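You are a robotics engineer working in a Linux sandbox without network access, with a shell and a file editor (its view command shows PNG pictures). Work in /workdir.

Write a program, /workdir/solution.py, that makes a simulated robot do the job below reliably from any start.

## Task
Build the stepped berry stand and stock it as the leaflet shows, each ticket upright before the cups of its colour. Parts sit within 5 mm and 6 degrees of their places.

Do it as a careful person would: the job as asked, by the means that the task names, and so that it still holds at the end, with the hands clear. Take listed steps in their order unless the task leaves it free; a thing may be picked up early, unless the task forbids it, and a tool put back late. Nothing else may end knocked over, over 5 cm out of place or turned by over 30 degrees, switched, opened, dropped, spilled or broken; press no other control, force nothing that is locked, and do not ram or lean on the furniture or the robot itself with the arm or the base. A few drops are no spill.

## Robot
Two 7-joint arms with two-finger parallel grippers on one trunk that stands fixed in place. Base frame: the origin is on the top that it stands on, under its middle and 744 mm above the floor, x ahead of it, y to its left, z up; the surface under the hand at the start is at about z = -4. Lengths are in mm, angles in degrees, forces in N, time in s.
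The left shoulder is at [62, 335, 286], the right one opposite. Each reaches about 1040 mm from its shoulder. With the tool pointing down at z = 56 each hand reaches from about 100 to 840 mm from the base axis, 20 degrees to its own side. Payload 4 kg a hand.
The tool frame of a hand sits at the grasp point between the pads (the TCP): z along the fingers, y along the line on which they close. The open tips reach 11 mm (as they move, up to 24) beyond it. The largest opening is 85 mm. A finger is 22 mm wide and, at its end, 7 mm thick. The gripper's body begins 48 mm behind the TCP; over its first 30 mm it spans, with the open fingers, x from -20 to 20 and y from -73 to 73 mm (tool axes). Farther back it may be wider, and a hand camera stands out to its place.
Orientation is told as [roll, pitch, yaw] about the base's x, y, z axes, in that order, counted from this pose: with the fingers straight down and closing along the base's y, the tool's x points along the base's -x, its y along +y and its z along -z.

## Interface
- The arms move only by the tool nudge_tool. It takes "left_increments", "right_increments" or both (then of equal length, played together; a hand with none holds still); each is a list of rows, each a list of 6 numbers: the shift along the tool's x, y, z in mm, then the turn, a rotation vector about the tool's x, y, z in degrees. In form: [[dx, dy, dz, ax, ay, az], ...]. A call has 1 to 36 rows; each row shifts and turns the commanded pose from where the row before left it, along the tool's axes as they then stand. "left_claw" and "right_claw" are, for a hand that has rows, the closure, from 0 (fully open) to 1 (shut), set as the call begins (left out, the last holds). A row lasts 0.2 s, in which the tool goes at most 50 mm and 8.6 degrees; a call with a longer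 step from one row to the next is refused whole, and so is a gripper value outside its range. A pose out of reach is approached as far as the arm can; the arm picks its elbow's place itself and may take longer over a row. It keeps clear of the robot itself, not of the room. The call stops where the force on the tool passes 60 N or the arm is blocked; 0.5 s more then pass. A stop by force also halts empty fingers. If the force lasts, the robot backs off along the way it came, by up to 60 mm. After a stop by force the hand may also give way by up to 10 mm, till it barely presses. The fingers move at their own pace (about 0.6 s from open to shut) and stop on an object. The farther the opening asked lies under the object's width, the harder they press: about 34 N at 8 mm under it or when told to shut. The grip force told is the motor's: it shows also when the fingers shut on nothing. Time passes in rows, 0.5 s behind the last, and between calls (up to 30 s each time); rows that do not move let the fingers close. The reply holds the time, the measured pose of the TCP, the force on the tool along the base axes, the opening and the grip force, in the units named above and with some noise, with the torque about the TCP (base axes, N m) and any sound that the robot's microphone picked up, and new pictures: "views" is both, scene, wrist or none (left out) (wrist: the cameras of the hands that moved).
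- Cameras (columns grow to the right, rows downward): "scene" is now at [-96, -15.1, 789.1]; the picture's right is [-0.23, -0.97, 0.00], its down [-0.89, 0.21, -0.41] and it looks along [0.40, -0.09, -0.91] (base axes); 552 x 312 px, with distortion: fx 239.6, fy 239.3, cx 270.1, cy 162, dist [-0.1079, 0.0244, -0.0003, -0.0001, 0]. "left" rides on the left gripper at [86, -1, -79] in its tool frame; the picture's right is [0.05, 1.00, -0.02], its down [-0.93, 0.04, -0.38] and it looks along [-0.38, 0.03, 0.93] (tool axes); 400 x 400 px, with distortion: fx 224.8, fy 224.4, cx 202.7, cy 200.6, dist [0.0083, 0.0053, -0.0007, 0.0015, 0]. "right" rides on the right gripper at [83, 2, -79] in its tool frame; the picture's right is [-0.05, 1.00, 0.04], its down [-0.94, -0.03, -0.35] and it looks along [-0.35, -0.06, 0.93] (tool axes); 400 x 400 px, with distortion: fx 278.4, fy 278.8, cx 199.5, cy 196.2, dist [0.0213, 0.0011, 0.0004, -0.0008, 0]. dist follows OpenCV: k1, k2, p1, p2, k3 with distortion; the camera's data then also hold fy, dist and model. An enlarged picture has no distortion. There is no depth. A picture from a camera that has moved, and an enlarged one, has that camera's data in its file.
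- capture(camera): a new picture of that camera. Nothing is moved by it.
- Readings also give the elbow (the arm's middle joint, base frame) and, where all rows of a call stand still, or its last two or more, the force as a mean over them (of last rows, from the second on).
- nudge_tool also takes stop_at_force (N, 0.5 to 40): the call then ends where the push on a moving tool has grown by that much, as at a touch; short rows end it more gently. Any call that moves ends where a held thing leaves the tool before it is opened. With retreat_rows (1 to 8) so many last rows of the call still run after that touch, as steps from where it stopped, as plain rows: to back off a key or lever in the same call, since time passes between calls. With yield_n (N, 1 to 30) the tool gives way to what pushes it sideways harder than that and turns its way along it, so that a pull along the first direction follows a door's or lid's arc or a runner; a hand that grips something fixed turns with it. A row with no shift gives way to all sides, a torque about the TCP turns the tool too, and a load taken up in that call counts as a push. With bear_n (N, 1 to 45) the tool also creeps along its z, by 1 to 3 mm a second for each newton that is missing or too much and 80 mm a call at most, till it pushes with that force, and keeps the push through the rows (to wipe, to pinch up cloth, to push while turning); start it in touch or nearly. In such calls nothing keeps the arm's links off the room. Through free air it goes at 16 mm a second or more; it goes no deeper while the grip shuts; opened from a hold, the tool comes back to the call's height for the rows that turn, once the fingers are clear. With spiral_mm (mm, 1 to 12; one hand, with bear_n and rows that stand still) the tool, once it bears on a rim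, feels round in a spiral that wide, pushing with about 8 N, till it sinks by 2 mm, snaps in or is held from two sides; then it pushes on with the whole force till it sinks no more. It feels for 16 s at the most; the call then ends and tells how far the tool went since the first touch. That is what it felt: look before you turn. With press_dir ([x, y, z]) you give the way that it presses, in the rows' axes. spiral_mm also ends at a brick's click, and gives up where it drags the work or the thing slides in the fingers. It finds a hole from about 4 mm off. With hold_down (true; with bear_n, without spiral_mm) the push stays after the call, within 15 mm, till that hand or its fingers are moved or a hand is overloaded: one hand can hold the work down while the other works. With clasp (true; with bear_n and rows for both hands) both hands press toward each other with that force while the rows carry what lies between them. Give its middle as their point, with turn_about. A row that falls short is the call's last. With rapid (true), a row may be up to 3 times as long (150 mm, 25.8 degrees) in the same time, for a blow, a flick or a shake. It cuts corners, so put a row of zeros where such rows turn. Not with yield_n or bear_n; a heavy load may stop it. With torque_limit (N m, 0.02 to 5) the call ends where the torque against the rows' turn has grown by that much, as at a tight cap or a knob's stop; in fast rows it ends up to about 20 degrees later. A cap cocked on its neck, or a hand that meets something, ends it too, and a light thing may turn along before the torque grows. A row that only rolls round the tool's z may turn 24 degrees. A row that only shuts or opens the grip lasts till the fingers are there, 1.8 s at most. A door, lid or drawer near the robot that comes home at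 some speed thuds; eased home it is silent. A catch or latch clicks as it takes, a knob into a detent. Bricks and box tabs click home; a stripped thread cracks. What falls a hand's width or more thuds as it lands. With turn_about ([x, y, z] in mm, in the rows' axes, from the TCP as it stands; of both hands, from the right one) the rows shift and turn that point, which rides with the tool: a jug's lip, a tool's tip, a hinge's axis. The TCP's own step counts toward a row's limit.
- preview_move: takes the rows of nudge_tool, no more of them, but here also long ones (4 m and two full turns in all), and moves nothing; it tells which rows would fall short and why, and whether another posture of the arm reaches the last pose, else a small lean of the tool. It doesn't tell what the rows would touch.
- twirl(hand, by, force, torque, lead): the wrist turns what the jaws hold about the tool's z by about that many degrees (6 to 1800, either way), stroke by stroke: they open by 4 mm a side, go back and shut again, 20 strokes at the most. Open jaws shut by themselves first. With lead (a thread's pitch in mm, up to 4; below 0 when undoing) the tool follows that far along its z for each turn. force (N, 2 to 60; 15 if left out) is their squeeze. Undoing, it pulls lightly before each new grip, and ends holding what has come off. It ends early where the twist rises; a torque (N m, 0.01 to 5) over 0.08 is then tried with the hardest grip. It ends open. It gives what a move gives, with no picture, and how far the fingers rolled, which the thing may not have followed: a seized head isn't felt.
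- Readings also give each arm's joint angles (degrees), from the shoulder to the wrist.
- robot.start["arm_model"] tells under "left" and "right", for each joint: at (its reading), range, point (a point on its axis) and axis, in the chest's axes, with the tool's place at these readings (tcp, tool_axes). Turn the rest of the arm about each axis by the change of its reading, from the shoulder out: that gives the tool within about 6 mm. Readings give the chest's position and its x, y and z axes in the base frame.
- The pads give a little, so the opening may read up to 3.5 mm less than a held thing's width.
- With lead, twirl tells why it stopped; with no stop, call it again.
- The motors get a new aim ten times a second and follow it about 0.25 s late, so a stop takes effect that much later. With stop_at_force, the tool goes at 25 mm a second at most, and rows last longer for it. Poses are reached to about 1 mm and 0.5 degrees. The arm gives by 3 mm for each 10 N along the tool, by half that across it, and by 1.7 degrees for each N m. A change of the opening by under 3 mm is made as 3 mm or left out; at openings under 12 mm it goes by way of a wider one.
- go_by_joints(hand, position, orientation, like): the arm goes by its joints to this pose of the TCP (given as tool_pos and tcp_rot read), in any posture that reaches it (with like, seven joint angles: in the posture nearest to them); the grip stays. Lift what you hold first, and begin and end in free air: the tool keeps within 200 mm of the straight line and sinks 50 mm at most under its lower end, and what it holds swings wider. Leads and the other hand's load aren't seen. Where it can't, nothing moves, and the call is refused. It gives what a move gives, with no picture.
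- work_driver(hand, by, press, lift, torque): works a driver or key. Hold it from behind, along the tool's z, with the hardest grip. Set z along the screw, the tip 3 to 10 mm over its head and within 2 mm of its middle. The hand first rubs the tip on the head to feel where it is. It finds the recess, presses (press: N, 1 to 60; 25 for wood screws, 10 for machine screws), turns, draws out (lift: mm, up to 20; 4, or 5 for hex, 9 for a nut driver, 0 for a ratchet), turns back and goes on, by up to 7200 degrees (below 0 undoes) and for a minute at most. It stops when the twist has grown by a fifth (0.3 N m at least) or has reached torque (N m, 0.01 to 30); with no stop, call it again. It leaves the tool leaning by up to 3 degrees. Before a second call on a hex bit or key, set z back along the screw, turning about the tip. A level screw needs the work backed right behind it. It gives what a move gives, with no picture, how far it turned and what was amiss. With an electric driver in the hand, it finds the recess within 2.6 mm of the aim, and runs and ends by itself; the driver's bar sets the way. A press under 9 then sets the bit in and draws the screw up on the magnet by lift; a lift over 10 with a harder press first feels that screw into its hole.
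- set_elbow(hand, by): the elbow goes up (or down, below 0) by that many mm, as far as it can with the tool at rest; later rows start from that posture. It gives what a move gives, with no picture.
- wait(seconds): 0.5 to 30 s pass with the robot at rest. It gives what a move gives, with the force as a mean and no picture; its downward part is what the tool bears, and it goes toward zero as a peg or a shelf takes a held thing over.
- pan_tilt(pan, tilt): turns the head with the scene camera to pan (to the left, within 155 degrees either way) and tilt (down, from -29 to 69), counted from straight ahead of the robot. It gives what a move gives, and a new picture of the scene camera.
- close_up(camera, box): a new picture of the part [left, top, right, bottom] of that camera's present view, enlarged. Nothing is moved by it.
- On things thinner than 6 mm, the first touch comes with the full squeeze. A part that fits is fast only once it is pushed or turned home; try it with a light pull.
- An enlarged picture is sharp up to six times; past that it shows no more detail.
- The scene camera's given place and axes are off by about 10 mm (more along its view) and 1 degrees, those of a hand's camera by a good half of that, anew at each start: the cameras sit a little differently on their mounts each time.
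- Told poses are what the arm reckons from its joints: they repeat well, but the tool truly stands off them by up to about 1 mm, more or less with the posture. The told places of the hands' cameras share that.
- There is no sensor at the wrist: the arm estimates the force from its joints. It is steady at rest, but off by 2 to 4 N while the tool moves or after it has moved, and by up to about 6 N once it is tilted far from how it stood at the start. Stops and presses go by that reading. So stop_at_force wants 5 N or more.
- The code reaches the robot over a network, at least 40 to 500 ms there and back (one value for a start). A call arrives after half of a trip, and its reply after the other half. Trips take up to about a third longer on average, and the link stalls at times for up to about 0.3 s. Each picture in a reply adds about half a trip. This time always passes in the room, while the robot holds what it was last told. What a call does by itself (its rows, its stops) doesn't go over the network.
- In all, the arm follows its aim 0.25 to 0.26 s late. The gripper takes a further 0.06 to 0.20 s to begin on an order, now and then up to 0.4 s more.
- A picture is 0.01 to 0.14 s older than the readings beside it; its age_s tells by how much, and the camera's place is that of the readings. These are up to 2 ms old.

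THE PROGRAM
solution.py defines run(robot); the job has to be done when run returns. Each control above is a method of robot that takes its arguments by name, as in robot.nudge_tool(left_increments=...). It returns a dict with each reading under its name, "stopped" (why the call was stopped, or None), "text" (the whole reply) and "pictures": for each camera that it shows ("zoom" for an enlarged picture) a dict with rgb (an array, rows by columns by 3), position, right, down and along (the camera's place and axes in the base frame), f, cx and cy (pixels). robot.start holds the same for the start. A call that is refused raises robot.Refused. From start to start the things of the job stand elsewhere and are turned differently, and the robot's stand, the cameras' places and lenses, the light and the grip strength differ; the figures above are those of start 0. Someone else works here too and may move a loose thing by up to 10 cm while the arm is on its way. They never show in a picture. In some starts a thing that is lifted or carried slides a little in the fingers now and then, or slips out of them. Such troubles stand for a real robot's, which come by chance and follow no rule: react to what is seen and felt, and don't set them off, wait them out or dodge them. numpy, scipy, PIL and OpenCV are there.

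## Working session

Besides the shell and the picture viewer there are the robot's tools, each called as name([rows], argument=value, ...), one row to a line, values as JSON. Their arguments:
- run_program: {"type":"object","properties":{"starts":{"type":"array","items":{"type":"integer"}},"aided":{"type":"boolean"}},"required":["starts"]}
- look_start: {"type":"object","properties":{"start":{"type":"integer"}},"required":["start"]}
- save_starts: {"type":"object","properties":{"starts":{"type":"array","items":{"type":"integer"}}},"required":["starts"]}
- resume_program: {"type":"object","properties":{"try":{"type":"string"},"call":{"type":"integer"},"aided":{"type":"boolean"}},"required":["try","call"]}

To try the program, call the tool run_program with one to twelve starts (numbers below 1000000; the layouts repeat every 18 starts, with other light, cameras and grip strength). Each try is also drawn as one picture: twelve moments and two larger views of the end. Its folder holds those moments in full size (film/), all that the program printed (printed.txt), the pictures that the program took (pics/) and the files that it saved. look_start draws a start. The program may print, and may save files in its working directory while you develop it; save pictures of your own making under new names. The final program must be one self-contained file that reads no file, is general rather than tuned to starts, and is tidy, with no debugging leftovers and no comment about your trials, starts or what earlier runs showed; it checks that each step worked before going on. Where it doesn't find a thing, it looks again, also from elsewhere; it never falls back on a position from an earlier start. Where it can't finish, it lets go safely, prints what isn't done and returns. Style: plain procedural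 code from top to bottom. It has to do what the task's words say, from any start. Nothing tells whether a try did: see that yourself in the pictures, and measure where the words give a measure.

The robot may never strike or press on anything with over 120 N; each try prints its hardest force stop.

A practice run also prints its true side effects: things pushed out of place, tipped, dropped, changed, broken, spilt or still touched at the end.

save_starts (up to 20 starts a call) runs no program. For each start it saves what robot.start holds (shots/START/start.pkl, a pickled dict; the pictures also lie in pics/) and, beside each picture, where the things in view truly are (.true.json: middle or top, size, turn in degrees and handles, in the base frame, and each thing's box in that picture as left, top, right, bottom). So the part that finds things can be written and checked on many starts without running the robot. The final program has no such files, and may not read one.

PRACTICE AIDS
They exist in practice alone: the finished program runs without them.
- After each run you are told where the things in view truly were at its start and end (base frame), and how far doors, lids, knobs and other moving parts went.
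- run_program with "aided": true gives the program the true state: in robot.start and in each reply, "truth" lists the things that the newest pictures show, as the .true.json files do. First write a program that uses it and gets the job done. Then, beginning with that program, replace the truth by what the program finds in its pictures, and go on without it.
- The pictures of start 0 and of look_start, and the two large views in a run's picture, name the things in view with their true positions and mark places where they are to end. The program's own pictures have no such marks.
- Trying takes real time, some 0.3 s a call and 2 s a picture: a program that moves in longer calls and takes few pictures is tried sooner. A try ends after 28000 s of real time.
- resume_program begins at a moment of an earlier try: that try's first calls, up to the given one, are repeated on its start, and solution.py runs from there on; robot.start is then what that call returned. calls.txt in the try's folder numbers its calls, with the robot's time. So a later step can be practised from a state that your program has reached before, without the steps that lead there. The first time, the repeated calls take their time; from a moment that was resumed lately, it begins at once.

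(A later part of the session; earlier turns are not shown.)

```bash
cd /workdir && cat src/25_clear.py src/30_see.py
```

```text
# ---------------------------------------------------------------- clearance

def beads(blocks, size):
    """Balls (place, radius) that cover the surfaces of blocks."""
    found = []
    for b in blocks:
        half = b[12:15] + b[15]
        radius = min(half.min(), max(size, b[15]))
        inner = half - radius
        grid = np.stack(np.meshgrid(*[np.linspace(-h, h, int(np.ceil(2 * h / (1.3 * max(radius, size)))) + 1) for h in inner]),
                        -1).reshape(-1, 3)
        grid = grid[(np.abs(grid) >= inner - 1e-6).any(1)]
        found.append(np.c_[grid @ b[:9].reshape(3, 3) + b[9:12], np.full(len(grid), radius)])
    return np.vstack(found)


def clearance(points, radii, blocks):
    """Least distance of each row of balls from the blocks."""
    least = np.full(len(points), 200.0)
    if not len(points) or not len(blocks):
        return least
    middles = points.mean(1)
    spans = (length(points - middles[:, None]) + radii).max(1)
    rough = length(np.maximum(np.abs(within_blocks(middles, blocks)) - blocks[:, 12:15], 0)) - blocks[:, 15]
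    for b, near in zip(blocks, rough.T - spans < 60):
        if near.any():
            over = np.abs((points[near] - b[9:12]) @ b[:9].reshape(3, 3).T) - b[12:15]
            away = length(np.maximum(over, 0)) + np.minimum(over.max(-1), 0) - b[15] - radii
            least[near] = np.minimum(least[near], away.min(1))
    return least


def swollen(blocks, by):
    return blocks + np.r_[np.zeros(15), by]


def other_hand(hand):
    return HANDS[hand == "left"]


def part_blocks(w, skip):
    return np.vstack([np.empty((0, 16))] + [moved(t.blocks, t.pose, w.scale) for t in w.things
                                            if t.pose is not None and not any(t is other for other in skip)])


def surroundings(w, skip=()):
    return np.vstack([block([-400, -1500, -500], [1500, 1500, w.table]), *w.room.values(), part_blocks(w, skip)])


def own_column(w, hand):
    shoulder = w.arms[hand].shoulder
    return np.array([rod(shoulder * [1, 1, 0], shoulder, 54), rod(shoulder - 40 * Z, shoulder, 72)])


def hand_room(w, hand, tools, balls, skip=()):
    """Clearance of balls that ride on the tool, for each of its poses."""
    blocks = np.vstack([surroundings(w, skip), swollen(arm_blocks(w, other_hand(hand)), 30), own_column(w, hand),
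                        swollen(mast_blocks(), 6)])
    return clearance(apply(tools, balls[:, :3]), balls[:, 3], blocks)


def limb_room(w, hand, joints, skip=()):
    """Clearance of upper arm, forearm and wrist for each posture."""
    _, places, _ = chain(w.arms[hand], joints)
    points = np.concatenate([np.linspace(places[:, a], places[:, b], count, axis=1)[:, first:]
                             for a, b, count, first in ((1, 3, 10, 3), (3, 5, 8, 1), (5, 6, 5, 1))], 1)
    blocks = np.vstack([surroundings(w, skip), swollen(arm_blocks(w, other_hand(hand)), 20), swollen(mast_blocks(), 20)])
    return np.minimum(clearance(points, np.repeat([58, 52, 42], [7, 7, 4]), blocks),
                      clearance(points[:, 12:], 44, own_column(w, hand)))


# ---------------------------------------------------------------- fitting shapes to pictures

def lens(view, correction):
    """Matrix from the base frame to pixels; the correction is shift, turn and change of focal length in percent."""
    focal = view.focal * (1 + correction[6] / 100)
    inner = np.array([[focal, 0, view.middle[0], 0], [0, focal, view.middle[1], 0], [0, 0, 1, 0], [0, 0, 0, 1]])
    return inner @ inverse(view.pose @ twist(correction))


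def lens_of(w, view):
    return lens(view, w.correction[view.camera])


def eye_of(w, view):
    return (view.pose @ twist(w.correction[view.camera]))[:3, 3]


def project(matrix, points):
    seen = apply(matrix, points)
    return seen[..., :2] / np.maximum(seen[..., 2:], 1e-3) - 1e6 * (seen[..., 2:] < 10)


def on_level(w, view, pixels, level):
    """Where the rays through pixels meet a level plane."""
    pixels, eye = np.asarray(pixels, float), eye_of(w, view)
    rays = apply(inverse(lens_of(w, view)), np.concatenate([pixels, np.ones_like(pixels[..., :1])], -1)) - eye
    return eye + rays * (level - eye[2]) / np.minimum(rays[..., 2:], -1e-3)


def in_picture(view, pixels, border=3):
    return ((pixels > border) & (pixels < np.array(view.image.shape[1::-1]) - 1 - border)).all(-1)


def sample(image, pixels):
    flat = np.clip(pixels, -9, 9999).astype(np.float32).reshape(-1, 2)
    padded = np.resize(flat, (len(flat) // 1024 + 1, 1024, 2))
    values = cv2.remap(image, padded, None, cv2.INTER_LINEAR, borderMode=cv2.BORDER_REPLICATE)
    return values.reshape(-1, *image.shape[2:])[:len(flat)].reshape(*pixels.shape[:-1], *image.shape[2:])


def hidden(points, eye, blocks, margin):
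    """Which points have a block between them and the eye."""
    if not len(points) or not len(blocks):
        return np.zeros(len(points), bool)
    start = within_blocks(points, blocks)
    way = within_blocks(eye, blocks) - start + 1e-9
    half = blocks[:, 12:15] + blocks[:, 15:] + margin
    a, b = (-half - start) / way, (half - start) / way
    return (np.maximum(np.minimum(a, b).max(-1), 0) < np.minimum(np.maximum(a, b).min(-1), 0.9)).any(-1)


def sized(pose, scale):
    return pose @ np.diag([scale, scale, scale, 1.0])


def visible_edges(w, view, thing, pose):
    """The thing's edge samples that the view should show."""
    eye, placed = eye_of(w, view), sized(pose, w.scale)
    own_eye = apply(inverse(placed), eye)
    toward = unit(own_eye - thing.edges[:, :3])
    edges = thing.edges[((toward * thing.edges[:, 6:9]).sum(1) > 0) & ((toward * thing.edges[:, 9:12]).sum(1) <= 0)
                        & (np.abs((toward * thing.edges[:, 3:6]).sum(1)) < 0.96) & (thing.edges[:, 2] >= thing.sunk)]
    edges = edges[in_picture(view, project(lens_of(w, view) @ placed, edges[:, :3]))]
    points = apply(placed, edges[:, :3])
    return edges[~(hidden(edges[:, :3], own_eye, thing.core, -0.15) | hidden(points, eye, view.robot, 1.5)
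                   | hidden(points, eye, part_blocks(w, [thing]), -0.3))]


def edge_pixels(matrix, edges):
    """Pixels of edge samples and the directions from them into their faces."""
    pixels = project(matrix, edges[:, :3])
    along = unit(project(matrix, edges[:, :3] + 0.2 * edges[:, 3:6]) - pixels)
    return pixels, along[..., ::-1] * [1, -1]


def find_steps(view, pixels, inward, tints, reach):
    """Offset and strength of the colour step nearest to each expected edge point."""
    offsets = np.arange(-reach - 3, reach + 3.01, 0.5)
    sideways = inward[:, None, None, ::-1] * [1, -1] * np.array([-1.5, -0.5, 0.5, 1.5])[:, None]
    colours = sample(view.image, pixels[:, None, None] + inward[:, None, None] * offsets[:, None, None] + sideways).mean(2)
    slope = ndimage.gaussian_filter1d((colours * tints[:, None]).sum(-1), 1.8, axis=1, order=1) * 2
    slope /= colours.mean((1, 2))[:, None] + 15
    before, middle, after = slope[:, 4:-6], slope[:, 5:-5], slope[:, 6:-4]
    peaks = np.where((middle >= before) & (middle > after), np.maximum(middle, 0), 0)
    best = np.arange(len(pixels)), np.argmax(peaks / (1 + (offsets[5:-5] / reach) ** 2), 1)
    fine = 0.25 * (after[best] - before[best]) / np.maximum(2 * middle[best] - before[best] - after[best], 1e-9)
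    return offsets[5:-5][best[1]] + np.clip(fine, -0.25, 0.25), peaks[best]


def fit(sights, matrices, spread, reaches, guess=0.0):
    """Finds the unknowns that lay edge samples on the pictures' edges.

    sights pairs views with samples, matrices(unknowns) gives each pair's projection and spread says how far
    the unknowns may stray from zero. Returns them, their uncertainty and the share of samples found per pair.
    """
    spread = np.asarray(spread, float)
    values = guess + np.zeros(len(spread))
    for reach in reaches:
        found, weights = [], []
        for (view, edges), matrix in zip(sights, matrices(values)):
            pixels, inward = edge_pixels(matrix, edges)
            offset, strength = find_steps(view, pixels, inward, edges[:, 12:], reach)
            found.append((edges[:, :3], pixels + inward * offset[:, None], inward))
            weights.append(np.clip((strength - 0.008) / 0.05, 0, 1))
        weights = np.concatenate(weights)

        def misses(unknowns):
            return np.concatenate([((project(matrix, points) - pixels) * inward).sum(1)
                                   for (points, pixels, inward), matrix in zip(found, matrices(unknowns))])

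        miss = misses(values)
        rates = np.stack([misses(values + 0.001 * step) - miss for step in np.diag(spread)], 1) / 0.001
        for tolerance in reach * np.array([0.8, 0.5, 0.3, 0.25]):
            weighted = rates.T * (weights / (1 + (miss / tolerance) ** 2) ** 2 / (3 * tolerance) ** 2)
            doubt = np.linalg.inv(weighted @ rates + np.eye(len(spread)))
            step = -doubt @ (weighted @ miss + values / spread)
            values, miss = values + step * spread, miss + rates @ step
    good = np.split((np.abs(miss) < 1.2) & (weights > 0.1), np.cumsum([len(edges) for _, edges in sights])[:-1])
    return values, np.sqrt(np.diag(doubt)) * spread, np.array([hits.mean() for hits in good])
```

```bash
cd /workdir && cat src/40_act.py src/50_find.py
```

```text
# ---------------------------------------------------------------- moving

def call(w, control, **arguments):
    try:
        reply = getattr(w.robot, control)(**arguments)
    except w.robot.Refused as refusal:
        raise Trouble(f"{control} was refused: {refusal}") from None
    if "left_tool_pos" in reply:
        w.reading = reply
        for hand, thing in w.held.items():
            if thing:
                thing.pose = tool_of(w, hand) @ w.hold[hand]
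    return reply


def tool_of(w, hand):
    roll, pitch, yaw = w.reading[hand + "_tcp_rot"]
    return shift(*w.reading[hand + "_tool_pos"]) @ turn(Z, yaw) @ turn(Y, pitch) @ turn(X, roll) @ DOWN


def joints_of(w, hand):
    return np.array(w.reading[hand + "_joint angles"])


def nudge(w, hand, rows, opening=None, **options):
    if opening is not None:
        options[hand + "_claw"] = float(np.clip(1 - opening / 85, 0, 1))
    return call(w, "nudge_tool", **{hand + "_increments": np.asarray(rows, float).tolist()}, **options)


def set_fingers(w, hand, opening):
    return nudge(w, hand, np.zeros((3, 6)), opening)[hand + "_width"]


def rows_between(start, goal, pace):
    distance, angle = gap(start, goal)
    count = min(34, int(max(distance / pace, angle / min(8.0, pace))) + 1)
    poses = np.array([between(start, goal, i / count) for i in range(count + 1)])
    steps = inverse(poses[:-1]) @ poses[1:]
    return np.c_[steps[:, :3, 3], rotation_vector(steps)]


def glide(w, hand, goal, pace=25, opening=None):
    """Moves the tool along a straight line and lets it settle."""
    reply = nudge(w, hand, np.vstack([rows_between(tool_of(w, hand), goal, pace), np.zeros((1, 6))]), opening)
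    distance, angle = gap(tool_of(w, hand), goal)
    if reply["stopped"] or distance > 8 or angle > 3:
        raise Trouble(reply["stopped"] or f"the {hand} hand fell short")


def feel(w, hand, goal, pace):
    """Moves the tool along a straight line until it touches something; tells whether it did."""
    rows = np.vstack([rows_between(tool_of(w, hand), goal, pace), np.zeros((1, 6))])
    return bool(nudge(w, hand, rows, stop_at_force=8)["stopped"])


def carried_balls(w, hand):
    blocks = hand_blocks(w.reading[hand + "_width"])
    if w.held[hand]:
        blocks = np.vstack([blocks, moved(w.held[hand].blocks, w.hold[hand], w.scale)])
    return beads(blocks, 14)


def posture_room(w, hand, joints):
    """Clearance of the whole arm with its load; the limbs need more of it than the hand."""
    skip = [w.held[hand]]
    return np.minimum(hand_room(w, hand, chain(w.arms[hand], joints)[0], carried_balls(w, hand), skip),
                      limb_room(w, hand, joints, skip) - 5)


def route(w, hand, goal):
    """Postures to pass on a clear way to the goal posture."""
    arm, start = w.arms[hand], joints_of(w, hand)
    ends = np.array([start, goal])
    end_tools, end_room = chain(arm, ends)[0], np.minimum(posture_room(w, hand, ends), 25)
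    nodes = [ends]
    for way in (np.array([Z, Z]), unit(Z - 2 * end_tools[:, :3, 2])):
        joints = ends
        for rise in (50, 100, 150, 200):
            tools = end_tools.copy()
            tools[:, :3, 3] += rise * way
            joints, reached = follow(arm, joints, tools)
            nodes.append(joints[reached])
    for share in (0, 0.33, 0.67, 1):
        first, *_, last = start + (goal - start) * share
        nodes += [[[first * keep, lean, 0, bend, 0, 180 - lean - bend, last]]
                  for keep in (1, 0.6) for lean, bend in ((-12, 115), (8, 100), (3, 86), (25, 70))]
    nodes.append((start + goal) / 2 + w.random.normal(size=(40, 7)) * [30, 20, 30, 20, 20, 25, 40] + [0, -10, 0, -10, 0, 10, 0])
    nodes = np.vstack(nodes)
    nodes = nodes[(np.arange(len(nodes)) < 2) | (joint_room(arm, nodes) > 3) & (posture_room(w, hand, nodes) > end_room.min() - 2)]
    costs = np.abs(nodes[:, None] - nodes).max(-1) + 0.3 * length(nodes[:, None] - nodes) + 25
    checked = set()
    for _ in range(400):
        before = dijkstra(costs, indices=1, return_predecessors=True)[1]
        if before[0] < 0:
            break
        path = [0]
        while path[-1] != 1:
            path.append(before[path[-1]])
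        legs = [leg for leg in zip(path, path[1:]) if leg not in checked]
        if not legs:
            return nodes[path[1:]]
        for a, b in legs:
            joints = np.linspace(nodes[a], nodes[b], int(costs[a, b] / 3))
            tools = chain(arm, joints)[0]
            away = length(tools[:, None, :3, 3] - end_tools[:, :3, 3])
            checked.add((a, b))
            if (posture_room(w, hand, joints) < np.minimum((end_room - 3 + away / 10).min(1), 22)).any():
                costs[a, b] = costs[b, a] = np.inf
    raise Trouble(f"no clear way for the {hand} arm")


def travel(w, hand, goal):
    """Takes the arm to a posture."""
    if np.abs(joints_of(w, hand) - goal).max() < 1:
        return
    for joints in route(w, hand, goal):
        tool = chain(w.arms[hand], joints)[0][0]
        reply = call(w, "go_by_joints", hand=hand, position=tool[:3, 3].tolist(), like=joints.tolist(),
                     orientation=Rotation.from_matrix((tool @ DOWN)[:3, :3]).as_euler("xyz", degrees=True).tolist())
        if reply["stopped"] or gap(tool_of(w, hand), tool)[0] > 10:
            raise Trouble(reply["stopped"] or f"the {hand} arm fell short")
    call(w, "wait", seconds=0.5)


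def best_postures(w, hand, paths, skip=()):
    """For each row of tool poses, the best posture in which to begin it and its cost (infinite if there is none)."""
    arm, swivels = w.arms[hand], np.array([0, 14, -14, 28, -28, 44, -44, 60, -60, 80, -80])
    poses = np.repeat(paths, len(swivels), 0)
    first, usable = postures(arm, poses[:, 0], np.tile(swivels, len(paths)))
    cost = np.where(usable, np.tile((swivels / 60) ** 2, len(paths)) + (first[:, 0] / 115) ** 6, np.inf)
    joints, worst = first.copy(), np.zeros(len(first))
    for i in range(paths.shape[1]):
        alive = np.flatnonzero(np.isfinite(cost))
        if not len(alive):
            break
        joints[alive], reached = follow(arm, joints[alive], poses[alive, i])
        slack, room = joint_room(arm, joints[alive]), limb_room(w, hand, joints[alive], skip)
        cost[alive[~reached | (slack < 3) | (room < 12)]] = np.inf
        strain = (np.maximum(1 - slack / 16, 0) ** 2 + np.maximum(1 - room / 50, 0) ** 2
                  + 0.3 * np.maximum(1 - np.abs(joints[alive, 5]) / 20, 0) ** 2)
        worst[alive] = np.maximum(worst[alive], 5 * strain)
    cost = (cost + worst).reshape(len(paths), -1)
    return first.reshape(len(paths), -1, 7)[np.arange(len(paths)), cost.argmin(1)], cost.min(1)


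def visit(w, hand, tools, costs=0.0):
    """Takes the tool to whichever of the poses suits the arm best."""
    joints, strain = best_postures(w, hand, tools[:, None], [w.held[hand]])
    strain += costs + np.abs(joints - joints_of(w, hand)).max(1) / 200
    strain[hand_room(w, hand, tools, carried_balls(w, hand), [w.held[hand]]) < 22] = np.inf
    if not np.isfinite(strain.min()):
        raise Trouble(f"the {hand} hand cannot get there")
    travel(w, hand, joints[strain.argmin()])


def back_off(w, hand):
    """Raises the hand a little, as far as that goes."""
    tool = tool_of(w, hand)
    if tool[2, 3] < 200:
        nudge(w, hand, rows_between(tool, shift(z=LIFT) @ tool, 15))


# ---------------------------------------------------------------- taking pictures

def camera_pose(picture):
    pose = shift(*picture["position"])
    pose[:3, :3] = Rotation.from_matrix(np.c_[picture["right"], picture["down"], picture["along"]]).as_matrix()
    return pose


def snap(w, camera, box=None):
    """An undistorted view, white balanced, with the robot's shape at that moment."""
    height, width = w.robot.start["pictures"][camera]["rgb"].shape[:2]
    box = [0, 0, width, height] if box is None else [int(value) for value in box]
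    picture = call(w, "close_up", camera=camera, box=box)["pictures"]["zoom"]
    return SimpleNamespace(camera=camera, pose=camera_pose(picture), focal=picture["f"],
                           middle=np.array([picture["cx"], picture["cy"]]), maps={},
                           image=(picture["rgb"] * w.balance[camera]).astype(np.float32),
                           robot=np.vstack([arm_blocks(w, "left"), arm_blocks(w, "right"), mast_blocks()[:-1]]))


def snap_at(w, camera, points):
    """An enlarged view that frames the points as far as the camera sees them."""
    data = w.robot.start["pictures"][camera]
    pose = w.head if camera == "scene" else tool_of(w, camera) @ w.mount[camera]
    seen = apply(inverse(pose @ twist(w.correction[camera])), points)
    flat = np.clip(seen[:, :2] / np.maximum(seen[:, 2:], 1), -1.5, 1.5)
    radius = (flat ** 2).sum(1, keepdims=True)
    size = np.array(data["rgb"].shape[1::-1])
    first, second = data.get("dist", (0, 0))[:2]
    pixels = np.clip(flat * (1 + first * radius + second * radius ** 2) * data["f"] + [data["cx"], data["cy"]], 0, size)
    span = size * np.clip((np.ptp(pixels, axis=0) / size).max(), 0.22, 1)
    corner = np.clip((pixels.min(0) + pixels.max(0) - span) / 2, 0, size - span)
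    return snap(w, camera, np.r_[corner, corner + span])


def turn_head(w, pan, tilt):
    w.head = camera_pose(call(w, "pan_tilt", pan=float(pan), tilt=float(tilt))["pictures"]["scene"])


def stitched(tiles):
    """One view from enlarged views that were taken from the same place."""
    focal = tiles[0].focal
    middle = np.max([tile.middle * focal / tile.focal for tile in tiles], 0)
    size = middle + np.max([(tile.image.shape[1::-1] - tile.middle) * focal / tile.focal for tile in tiles], 0)
    total = 0
    for tile in tiles:
        zoom = focal / tile.focal
        weight = np.outer(*[np.hanning(count) for count in tile.image.shape[:2]])[..., None] ** 2 + 1e-6
        total += cv2.warpAffine((np.dstack([tile.image, np.ones_like(weight)]) * weight).astype(np.float32),
                                np.c_[zoom * np.eye(2), middle - zoom * tile.middle], tuple(size.astype(int)))
    return varied(tiles[0], middle=middle, image=total[..., :3] / np.maximum(total[..., 3:], 1e-12))


def panorama(w):
    size = np.array(w.robot.start["pictures"]["scene"]["rgb"].shape[1::-1])
    corners = [np.array([x, y]) for y in (0, 0.32, 0.64) for x in (0, 0.32, 0.64)]
    return stitched([snap(w, "scene", np.r_[corner * size, (corner + 0.36) * size]) for corner in corners])


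# ---------------------------------------------------------------- finding things

def grid(low, high, step, level):
    return np.stack(np.meshgrid(np.arange(low[0], high[0], step), np.arange(low[1], high[1], step), level), -1).reshape(-1, 3)


def open_to(w, view, points):
    """Which points are in the picture and not behind the robot."""
    return in_picture(view, project(lens_of(w, view), points)) & ~hidden(points, eye_of(w, view), view.robot, 0)


def table_colour(w, view):
    """The commonest nearly neutral colour at the table's level."""
    points = grid([0, -500], [700, 500], 8, w.table)
    colours = sample(cv2.blur(view.image, (5, 5)), project(lens_of(w, view), points[open_to(w, view, points)]))
    logs = np.log(np.vstack([colours, np.full(3, np.median(view.image))]) + 4)
    cast = np.zeros(2)
    for share in (60, 50, 40):
        away = length(np.diff(logs) - cast)
        common = np.median(logs[away <= np.percentile(away, share)], 0)
        cast = np.diff(common)
    return np.exp(common) - 4


def balanced(w, view):
    """Sets the camera's white balance from this view."""
    table = table_colour(w, view)
    w.balance[view.camera] = w.balance[view.camera] * table.mean() / table
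    view.image = (view.image * table.mean() / table).astype(np.float32)
    return view


def pixels_per_mm(w, view):
    return view.focal / max(1.2 * eye_of(w, view)[2], 150)


def paint_map(w, view, paint):
    """1 where the view shows the paint, with lettering and small gaps filled in, and 0 elsewhere."""
    if paint not in view.maps:
        soft = cv2.GaussianBlur(view.image, (0, 0), 1.0)
        red, green, blue = cv2.split(np.log(soft + 4))
        hue, saturation = bearing(red - green, green - blue), np.hypot(red - green, green - blue)
        if paint == "white":
            mask = (saturation < 0.16) & (soft.mean(-1) > 1.15 * table_colour(w, view).mean())
        else:
            middle, leeway, least = PAINTS[paint]
            mask = (np.abs(wrap(hue - middle)) < leeway) & (saturation > least)
        size = 2 * round(4 * pixels_per_mm(w, view)) + 1
        view.maps[paint] = cv2.morphologyEx(cv2.medianBlur(mask.astype(np.uint8), 3), cv2.MORPH_CLOSE,
                                            cv2.getStructuringElement(cv2.MORPH_ELLIPSE, (size, size))).astype(np.float32)
    return view.maps[paint]


def search(w, view, thing, places, turns, step, count, least):
    """The poses, made of a place and a turn, in which the thing's paint and outline match the view best."""
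    matrix, eye = lens_of(w, view), eye_of(w, view)
    reach = 0.5 * step * pixels_per_mm(w, view) + 0.5
    soft, paint = (cv2.GaussianBlur(image, (0, 0), 0.6 * reach) for image in (view.image, paint_map(w, view, thing.paint)))
    edges = w.random.permutation(thing.edges[thing.edges[:, 2] >= thing.sunk])[:2000 if thing.kind == "cup" else 300]
    if least:
        middle = apply(sized(turns[0], w.scale), thing.spots)[:, 2].mean() * Z
        places = places[sample(cv2.dilate(paint, np.ones((15, 15))), project(matrix, places + middle)) > 0.5]
        places = places[open_to(w, view, places + middle)]
    else:
        edges = visible_edges(w, view, thing, thing.pose)
    found = []
    for turned in turns:
        placed = sized(turned, w.scale)
        spots, near = apply(placed, thing.spots), places
        for some, needed in ((spots[::len(spots) // 3], 0.6 * least), (spots, least)):
            share = sample(paint, project(matrix, near[:, None] + some)).mean(1) * bool(least)
            near, share = near[share >= needed], share[share >= needed]
        points = apply(placed, edges[:, :3])
        along, inner, outer = (edges[:, i:i + 3] @ turned[:3, :3].T for i in (3, 6, 9))
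        which, edge_of = np.nonzero(((eye - near) @ inner.T > (points * inner).sum(1))
                                    & ((eye - near) @ outer.T <= (points * outer).sum(1)))
        pixels, inward = edge_pixels(matrix, np.c_[near[which] + points[edge_of], along[edge_of]])
        inside, outside = sample(soft, pixels + reach * inward), sample(soft, pixels - reach * inward)
        rise = ((inside - outside) * edges[edge_of, 12:]).sum(1) / ((inside + outside).mean(1) / 2 + 15)
        outline = np.bincount(which, np.tanh(np.maximum(rise, 0) / 0.15), len(near)) / (np.bincount(which, None, len(near)) + 1)
        found += [(outline[i] + share[i], shift(*near[i]) @ turned) for i in np.argsort(-outline - share)[:40 * count]]
    best = []
    for _, pose in sorted(found, key=lambda pair: -pair[0]):
        if all(length(pose[:3, 3] - other[:3, 3]) > 2.5 * step for other in best):
            best.append(pose)
            if len(best) == count:
                break
    return best


def refine(w, views, thing, pose, spread, reaches, axes=np.eye(4)):
    """The thing's pose fitted to the views, and the share of its outline that they show.

    The spread holds the leeway along and about the given axes.
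    """
    support = 0.0
    for stage in (reaches[:-1], reaches[-2:]):
        sights = [(view, edges) for view in views if len(edges := visible_edges(w, view, thing, pose)) > 11]
        if not sights:
            return pose, 0.0
        middle = shift(*apply(sized(pose, w.scale), thing.spots.mean(0))) @ axes
        before = np.array([lens_of(w, view) @ middle for view, _ in sights])
        after = sized(inverse(middle) @ pose, w.scale)
        values, _, shares = fit(sights, lambda v: before @ twist(v) @ after, spread, stage)
        pose = middle @ twist(values) @ inverse(middle) @ pose
        support = np.average(shares, weights=[len(edges) for _, edges in sights])
    return pose, support


def painted(w, view, thing, pose):
    """Share of the thing's spots that show its paint."""
    spots = apply(sized(pose, w.scale), thing.spots)
    spots = spots[open_to(w, view, spots)]
    return (sample(paint_map(w, view, thing.paint), project(lens_of(w, view), spots)).sum() + 0.7) / (len(spots) + 1)


def settle(w, view, thing, start, spread, axes=np.eye(4)):
    reach = int(np.clip(max(spread[:2]) * view.focal / length(eye_of(w, view) - start[:3, 3]), 4, 12))
    return refine(w, [view], thing, start, spread, [reach, reach, 3, 2, 2], axes)


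def best_match(w, view, thing, starts, spread):
    """The best of the fits from several starting poses, and the trust that its outline and paint deserve."""
    fits = [settle(w, view, thing, start, spread) for start in starts]
    fits = [(pose, support * min(1.0, painted(w, view, thing, pose) / 0.65)) for pose, support in fits]
    return max(fits, key=lambda pair: pair[1], default=(None, 0.0))


def locate(w, view, thing, spread, axes=np.eye(4)):
    """Pose and support of a thing that stands within a few spreads of where it is expected."""
    middle = shift(*apply(sized(thing.pose, w.scale), thing.spots.mean(0))) @ axes
    axis = np.argmax(spread[3:])
    turns = middle @ turn(np.eye(3)[axis], np.arange(-3, 4) * spread[3 + axis]) @ inverse(middle) @ thing.pose
    steps = [np.arange(-round(1.5 * reach), round(1.5 * reach) + 1) * 2.5 * (reach > 1) for reach in spread[:3]]
    places = np.unique(np.stack(np.meshgrid(*steps), -1).reshape(-1, 3), axis=0) @ axes[:3, :3].T
    expected = refine(w, [view], thing, thing.pose, spread, [4, 3, 2, 2], axes)
    starts = [thing.pose] + search(w, view, thing, places, turns, 2.5, 3, 0.0)
    best = max((settle(w, view, thing, start, spread, axes) for start in starts), key=lambda pair: pair[1])
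    return best if best[1] > expected[1] + 0.06 else expected


def find_and_size(w, view, thing, low, high, turns):
    """Pose and scale of a large thing whose size is known only roughly."""
    places = grid(low, high, 10, w.table + np.array([-40, 0, 40]))
    pose, trust = best_match(w, view, thing, search(w, view, thing, places, turns, 13, 4, 0.7), [13, 13, 30, 0.2, 0.2, 5])
    if trust < 0.6:
        raise Trouble(f"the {thing.name} was not found")
    eye = eye_of(w, view)
    factor = (eye[2] - w.table) / (eye[2] - pose[2, 3])
    return shift(*(factor - 1) * (pose[:3, 3] - eye)) @ pose, factor * w.scale


def table_edge(w, view, frame, outward, across, sense):
    """How far along the frame's x the table ends: where the brightness steps up (sense 1) or down (-1) along a line."""
    points = apply(frame, np.stack(np.meshgrid(outward, across, 0), -1).reshape(-1, 3))
    level = np.log(sample(view.image, project(lens_of(w, view), points)).mean(1) + 8)
    clear = open_to(w, view, points) & ~hidden(points + 9 * Z, eye_of(w, view), surroundings(w), 6) & (level > 2.2)
    level, clear = level.reshape(len(across), -1), clear.reshape(len(across), -1)
    clear = clear[:, 6:] & clear[:, :-6]
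    steps = np.tanh(sense * (level[:, 6:] - level[:, :-6]) / 0.25) * clear
    return outward[3 + np.argmax(steps.sum(0) / (clear.sum(0) + 0.3 * len(across)))]


def find_room(w, view):
    """Finds the leaflet, the walls behind it and on the right, and the next table on the left."""
    plain = varied(w, scale=1.0, room={})
    leaflet = new_thing("leaflet")
    pose, size = find_and_size(plain, view, leaflet, [380, -450], [800, 450], turn(Z, np.arange(-118, -61, 2)) @ turn(X, LEAFLET.slope))
    frame = shift(*pose[:3, 3]) @ turn(Z, yaw_of(pose) + 90)
    plain.room["leaflet"] = moved(leaflet.blocks, pose, size)
    back = table_edge(plain, view, frame, np.arange(110, 400, 3), np.arange(-500, 600, 10), 1)
    right = table_edge(plain, view, frame @ turn(Z, -90), np.arange(240, 900, 3), np.arange(-500, back, 8), 1)
    left = table_edge(plain, view, frame @ turn(Z, 90), np.arange(240, 1100, 3), np.arange(-back, 500, 8), -1)
    w.room.update(leaflet=swollen(plain.room["leaflet"], 6), walls=moved(
        [block([back - 15, -1500, 0], [back + 300, 1500, 1500]), block([-1500, -right - 300, 0], [back, 15 - right, 1500]),
         block([-900, left + 50, 0], [back, left + 900, 230])], frame))
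    w.leaflet = sized(pose, size)
    w.top = SimpleNamespace(frame=frame, low=[-700, 10 - right], high=[back, left])


def free_places(w, view, step, around):
    """Points of the table that the view shows; around is a point and a radius, or None."""
    places = apply(w.top.frame, grid(w.top.low, w.top.high, step, 0)) * [1, 1, 0] + w.table * Z
    if around:
        places = places[length(places[:, :2] - around[0][:2]) < around[1]]
    places = places[in_picture(view, project(lens_of(w, view), places))]
    return places[~hidden(places, eye_of(w, view), w.room["leaflet"], -6)]


def find_upright(w, view, thing, around=None):
    """Looks for a loose thing that stands as it was laid out."""
    step, yaws, needed = {"plinth": (10, np.arange(0, 360, 4), 0.7), "side": (7, np.arange(0, 360, 6), 0.7), "tread": (7, np.arange(0, 180, 4), 0.84),
                          "ticket": (4, np.arange(0, 180, 9), 0.72), "cup": (3, [0], 0.56)}[thing.kind]
    places = free_places(w, view, step, around) + RACK.floor * Z * bool(thing.sunk)
    places = places[clearance(places[:, None] + 8 * Z, 0.0, part_blocks(w, [thing])) > 14]
    starts = search(w, view, thing, places, turn(Z, yaws), step, 4, 0.6 if thing.colour else 0.7)
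    pose, trust = best_match(w, view, thing, starts, [step, step, 0.5, 0.1, 0.1, 5])
    print(" ", thing.name, round(trust, 2), end="")  # DEV
    if trust > needed:
        thing.pose = pose
        if thing.sunk:
            rack = block([-112, -22, -4], [112, 22, 16]) if thing.kind == "side" else block([-40, -12, -4], [40, 12, 14])
            w.room[id(thing)] = moved(rack, pose, w.scale)
    return trust > needed


def find_missing(w, view):
    given_up = set()
    for thing in w.things:
        if thing.pose is None and thing.name not in given_up and not find_upright(w, view, thing):
            given_up.add(thing.name)
    return sorted(given_up)
```

```bash
cd /workdir && cat src/60_survey.py src/70_plan.py
```

```text
# ---------------------------------------------------------------- getting to know the table

def look_at(w, hand, point, distance, spin=None, lean=0.0):
    """A view of the point from a hand's camera, with the tool turned about as wished."""
    spins, leans = (values.ravel() for values in np.meshgrid(np.arange(-180, 180, 15), np.arange(-40, 41, 10)))
    tools = turn(Z, spins) @ turn(Y, leans) @ DOWN
    tools[:, :3, 3] = point - tools[:, :3, :3] @ apply(w.mount[hand], distance * Z)
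    visit(w, hand, tools, ((leans - lean) / 15) ** 2 + (0 if spin is None else (wrap(spins - spin) / 30) ** 2))
    return snap(w, hand)


def find_plinth_and_room(w):
    """Returns the scene view in which they were found."""
    for pan, tilt in ((0, 58), (-14, 54), (14, 54), (0, 48)):
        turn_head(w, pan, tilt)
        view = balanced(w, panorama(w))
        try:
            w.plinth.pose, w.scale = find_and_size(w, view, w.plinth, [100, -480], [620, 480], turn(Z, np.arange(0, 360, 4)))
            find_room(w, view)
            return view
        except Trouble as trouble:
            print(f"Looking again: {trouble}.")
    raise Trouble("the plinth or the leaflet was not found")


def plinth_views(w, hand):
    """Views of the plinth from several sides and at several slants."""
    middle = w.plinth.pose[:3, 3]
    facing = bearing(*(middle - w.arms[hand].shoulder)[:2]) + 180
    views = []
    for spin, lean, distance, aside in ((-90, -15, 390, 0), (-45, 20, 330, 0), (0, 0, 460, 110), (0, 0, 290, 0), (0, 0, 400, -110),
                                        (45, 20, 400, 0), (90, -15, 340, 0)):
        try:
            views.append(look_at(w, hand, middle + apply(turn(Z, facing), aside * Y), distance, facing + spin, lean))
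        except Trouble as trouble:
            print(f"One view of the plinth is left out: {trouble}.")
            back_off(w, hand)
    if len(views) < 3:
        raise Trouble(f"the {hand} camera could not be calibrated")
    table = np.median([table_colour(w, view) for view in views], 0)
    w.balance[hand] = w.balance[hand] * table.mean() / table
    return views


def calibrate(w, views):
    """Fits the cameras' mountings together with the plinth's place, height and size."""
    cameras = list(w.correction)
    spread = np.r_[np.tile([6, 6, 6, 0.6, 0.6, 0.6, 0.3], 2), 10, 10, 15, 1, 1, 1, 0.3, 15, 15, 8, 1.5, 0.04]
    pose, scale, total = w.plinth.pose, w.scale, np.zeros(len(spread))

    def placed(v):
        return pose @ twist([*v[21:24], 0, 0, v[24]])

    def matrices(v):
        return [lens(view, v[7 * cameras.index(view.camera):]) @ sized(placed(v), scale * (1 + v[25])) for view in views]

    for reaches in ([30, 24, 18, 12, 8, 5], [5, 3, 2, 2, 2]):
        sights = [(view, visible_edges(w, view, w.plinth, w.plinth.pose)) for view in views]
        total, doubt, shares = fit(sights, matrices, spread, reaches, total)
        w.correction = dict(zip(cameras, total[:21].reshape(3, 7)))
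        w.plinth.pose, w.scale = placed(total), scale * (1 + total[25])
    w.table = w.plinth.pose[2, 3]
    print("calibrated", w.correction, doubt, shares, w.plinth.pose[:3, 3], yaw_of(w.plinth.pose), w.scale * 288)  # DEV
    if shares.min() < 0.5 or shares.mean() < 0.75:
        raise Trouble("the views of the plinth do not agree")


def find_parts(w, view):
    """Finds the missing parts in a scene view, and with the hands' cameras where that fails."""
    missing = find_missing(w, view)
    points = apply(w.top.frame, grid(np.add(w.top.low, [100, 120]), w.top.high, 240, 0))
    points = points[~hidden(points, eye_of(w, view), w.room["leaflet"], 0)]
    shown = [open_to(w, view, point + circle(0, 0, 0, 80)).mean() for point in points]
    while missing and len(points):
        kin = [t.pose[:3, 3] for t in w.things if t.pose is not None and t.seat is None and t.kind in " ".join(missing)]
        first = np.argmin(shown + length(points - np.mean(kin or [points[0]], 0)) / 400)
        try:
            missing = find_missing(w, look_with_either(w, points[first], 460))
        except Trouble as trouble:
            print(f"One look is left out: {trouble}.")
        print("looked", points[first], missing)  # DEV
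        points, shown = np.delete(points, first, 0), np.delete(shown, first)


def look_with_either(w, point, distance):
    hand = HANDS[bool(point[1] < 0)]
    travel(w, other_hand(hand), PARKED)
    return look_at(w, hand, point, distance)


def read_leaflet(w):
    """The colours of the three columns, left to right, from the leaflet's last panel."""
    panel = grid([LEAFLET.width * 0.16, 0], [LEAFLET.width * 0.5, LEAFLET.height * 0.32], 1, 0)
    points = apply(w.leaflet, panel)
    for attempt in range(3):
        view = look_with_either(w, points.mean(0), 300 + 60 * attempt) if attempt else snap_at(w, "scene", points)
        pixels = project(lens_of(w, view), points)
        counts = {colour: ndimage.uniform_filter1d(np.bincount((panel[:, 0] - panel[0, 0]).round().astype(int),
                                                               sample(paint_map(w, view, colour), pixels)), 11)
                  for colour in COLOURS}
        order = sorted(counts, key=lambda colour: counts[colour].argmax())
        pitches = np.diff([counts[colour].argmax() for colour in order])
        print("leaflet", order, pitches, [c.max() for c in counts.values()])  # DEV
        if min(count.max() for count in counts.values()) > 12 and pitches.min() > 0.6 * pitches.max():
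            return order
    raise Trouble("the leaflet could not be read")


def survey(w):
    """Measures the room and the cameras and finds all parts; the hands stay high meanwhile."""
    w.room["unseen"] = block([-400, -1500, 0], [1500, 1500, 130])
    for hand in HANDS:
        travel(w, hand, PARKED)
    views = [find_plinth_and_room(w)]
    for hand in HANDS:
        w.strength = max(w.strength, nudge(w, hand, np.zeros((12, 6)), 0)[hand + "_grip_force"])
        print("strength", w.reading[hand + "_grip_force"])  # DEV
        set_fingers(w, hand, 85)
        views += plinth_views(w, hand)
        travel(w, hand, PARKED)
    calibrate(w, views)
    find_room(w, views[0])
    w.columns = read_leaflet(w)
    find_parts(w, views[0])
    del w.room["unseen"]


# ---------------------------------------------------------------- planning a transfer

def new_grip(point, width, depth, spin, lean, cost):
    """A way to hold a thing: the pads close on the point, and their tips reach the depth beyond it."""
    pose = shift(*point) @ turn(Z, spin) @ turn(Y, lean) @ DOWN @ shift(z=depth - tip_reach(width))
    return SimpleNamespace(pose=pose, width=width, cost=cost + (lean / 16) ** 2)


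def grips(w, thing):
    """The ways to hold the thing, cheapest first."""
    s, leans = w.scale, np.array([0, 12, -12, 24, -24, 36, -36, 48, -48])
    if thing.kind == "cup":
        found = [new_grip(s * (CUP.rim - 1) * Z, 2 * s * CUP.rim_radius, depth, 0, lean, (20 - depth) / 3)
                 for depth in (20, 13) for lean in leans]
    elif thing.kind == "side":
        found = [new_grip(s * np.array([6, 0, z]), s * SIDE.thickness, 14, spin, lean, (z - 50) / 20 + spin / 60)
                 for z in (50, 56) for spin in (0, 180) for lean in leans[:5]]
    elif thing.kind == "tread":
        found = [new_grip([x, 0, 2.5 + 11 * abs(np.sin(np.radians(lean)))], s * TREAD.width, 0, 0, lean, abs(x) / 10 + abs(lean) / 12)
                 for x in (0, 25, -25, 50, -50, 75, -75, 100, -100) for lean in leans[:7]]
    else:
        # A ticket is held by its faces, near the end that is farther from the camera, so that the knuckles pass between the cups.
        found = [new_grip([x * s, 0, s * TICKET.height - 5], s * TICKET.thickness, 7, 0, lean, abs(x - 17) / 10)
                 for x in (17, 22, 8, -17) for lean in leans[:7]]
    body = moved(thing.blocks, np.eye(4), s)
    fitting = []
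    for grip in found:
        balls = beads(hand_blocks(grip.width)[:5], 8)
        if clearance(apply(grip.pose, balls[:, :3])[None], balls[:, 3], body)[0] > 3:
            fitting.append(grip)
    return sorted(fitting, key=lambda grip: grip.cost)


def likenesses(thing):
    """Turns that leave the thing looking the same."""
    return turn(Z, {"cup": np.arange(0, 360, 10), "side": [0]}.get(thing.kind, [0, 180]))


def best_approach(w, hand, thing, tools, opening, picking):
    """Cost, tool pose and first posture of the best of several ways to pick or place the thing."""
    balls = beads(hand_blocks(opening), 6)
    lowered = varied(w, table=w.table - 12)
    back, up = tools @ shift(z=-HOVER if picking else -60), shift(z=LIFT) @ tools
    room = np.where((apply(tools, balls[:, :3])[..., 2] - balls[:, 3]).min(1) > w.table, 200.0, 0.0)
    for poses in (tools, tools @ shift(z=-15), tools @ shift(z=-35), tools @ shift(z=-60), back, shift(z=LIFT / 2) @ tools, up):
        alive = room > 1
        room[alive] = np.minimum(room[alive], hand_room(lowered, hand, poses[alive], balls, [thing]))
    alive = room > 1
    if not alive.any():
        return np.inf, None, None
    paths = np.stack([back, (back + tools) / 2, tools, (tools + up) / 2, up], 1)[alive]
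    joints, cost = best_postures(w, hand, paths if picking else paths[:, ::-1], [thing])
    cost += 6 * np.maximum(1 - room[alive] / 12, 0) ** 2 + (joints[:, 6] / 200) ** 2
    return cost.min(), tools[alive][cost.argmin()], joints[cost.argmin()]


def with_parked(w, hand):
    """The world as it will be once that arm is out of the way."""
    return varied(w, reading={**w.reading, hand + "_joint angles": PARKED})


def plan_transfer(w, thing, target):
    """The hand and grip that take the thing to the target most easily, or None."""
    best = None
    for grip in grips(w, thing):
        for hand in sorted(HANDS, key=lambda hand: length(w.arms[hand].shoulder - thing.pose[:3, 3])):
            limit = best.cost if best else np.inf
            cost = grip.cost + 2 * thing.misses[hand] + 0.5 * (np.abs(joints_of(w, other_hand(hand)) - PARKED).max() > 10)
            world = with_parked(w, other_hand(hand))
            if cost < limit:
                effort, tool, joints = best_approach(world, hand, thing, thing.pose @ likenesses(thing) @ grip.pose, grip.width + SPARE, True)
                cost += effort
            if cost < limit:
                cost += best_approach(world, hand, thing, target @ likenesses(thing) @ grip.pose, grip.width + SLACK, False)[0]
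            if cost < limit:
                best = SimpleNamespace(hand=hand, grip=grip, cost=cost, tool=tool, joints=joints)
    return best
```

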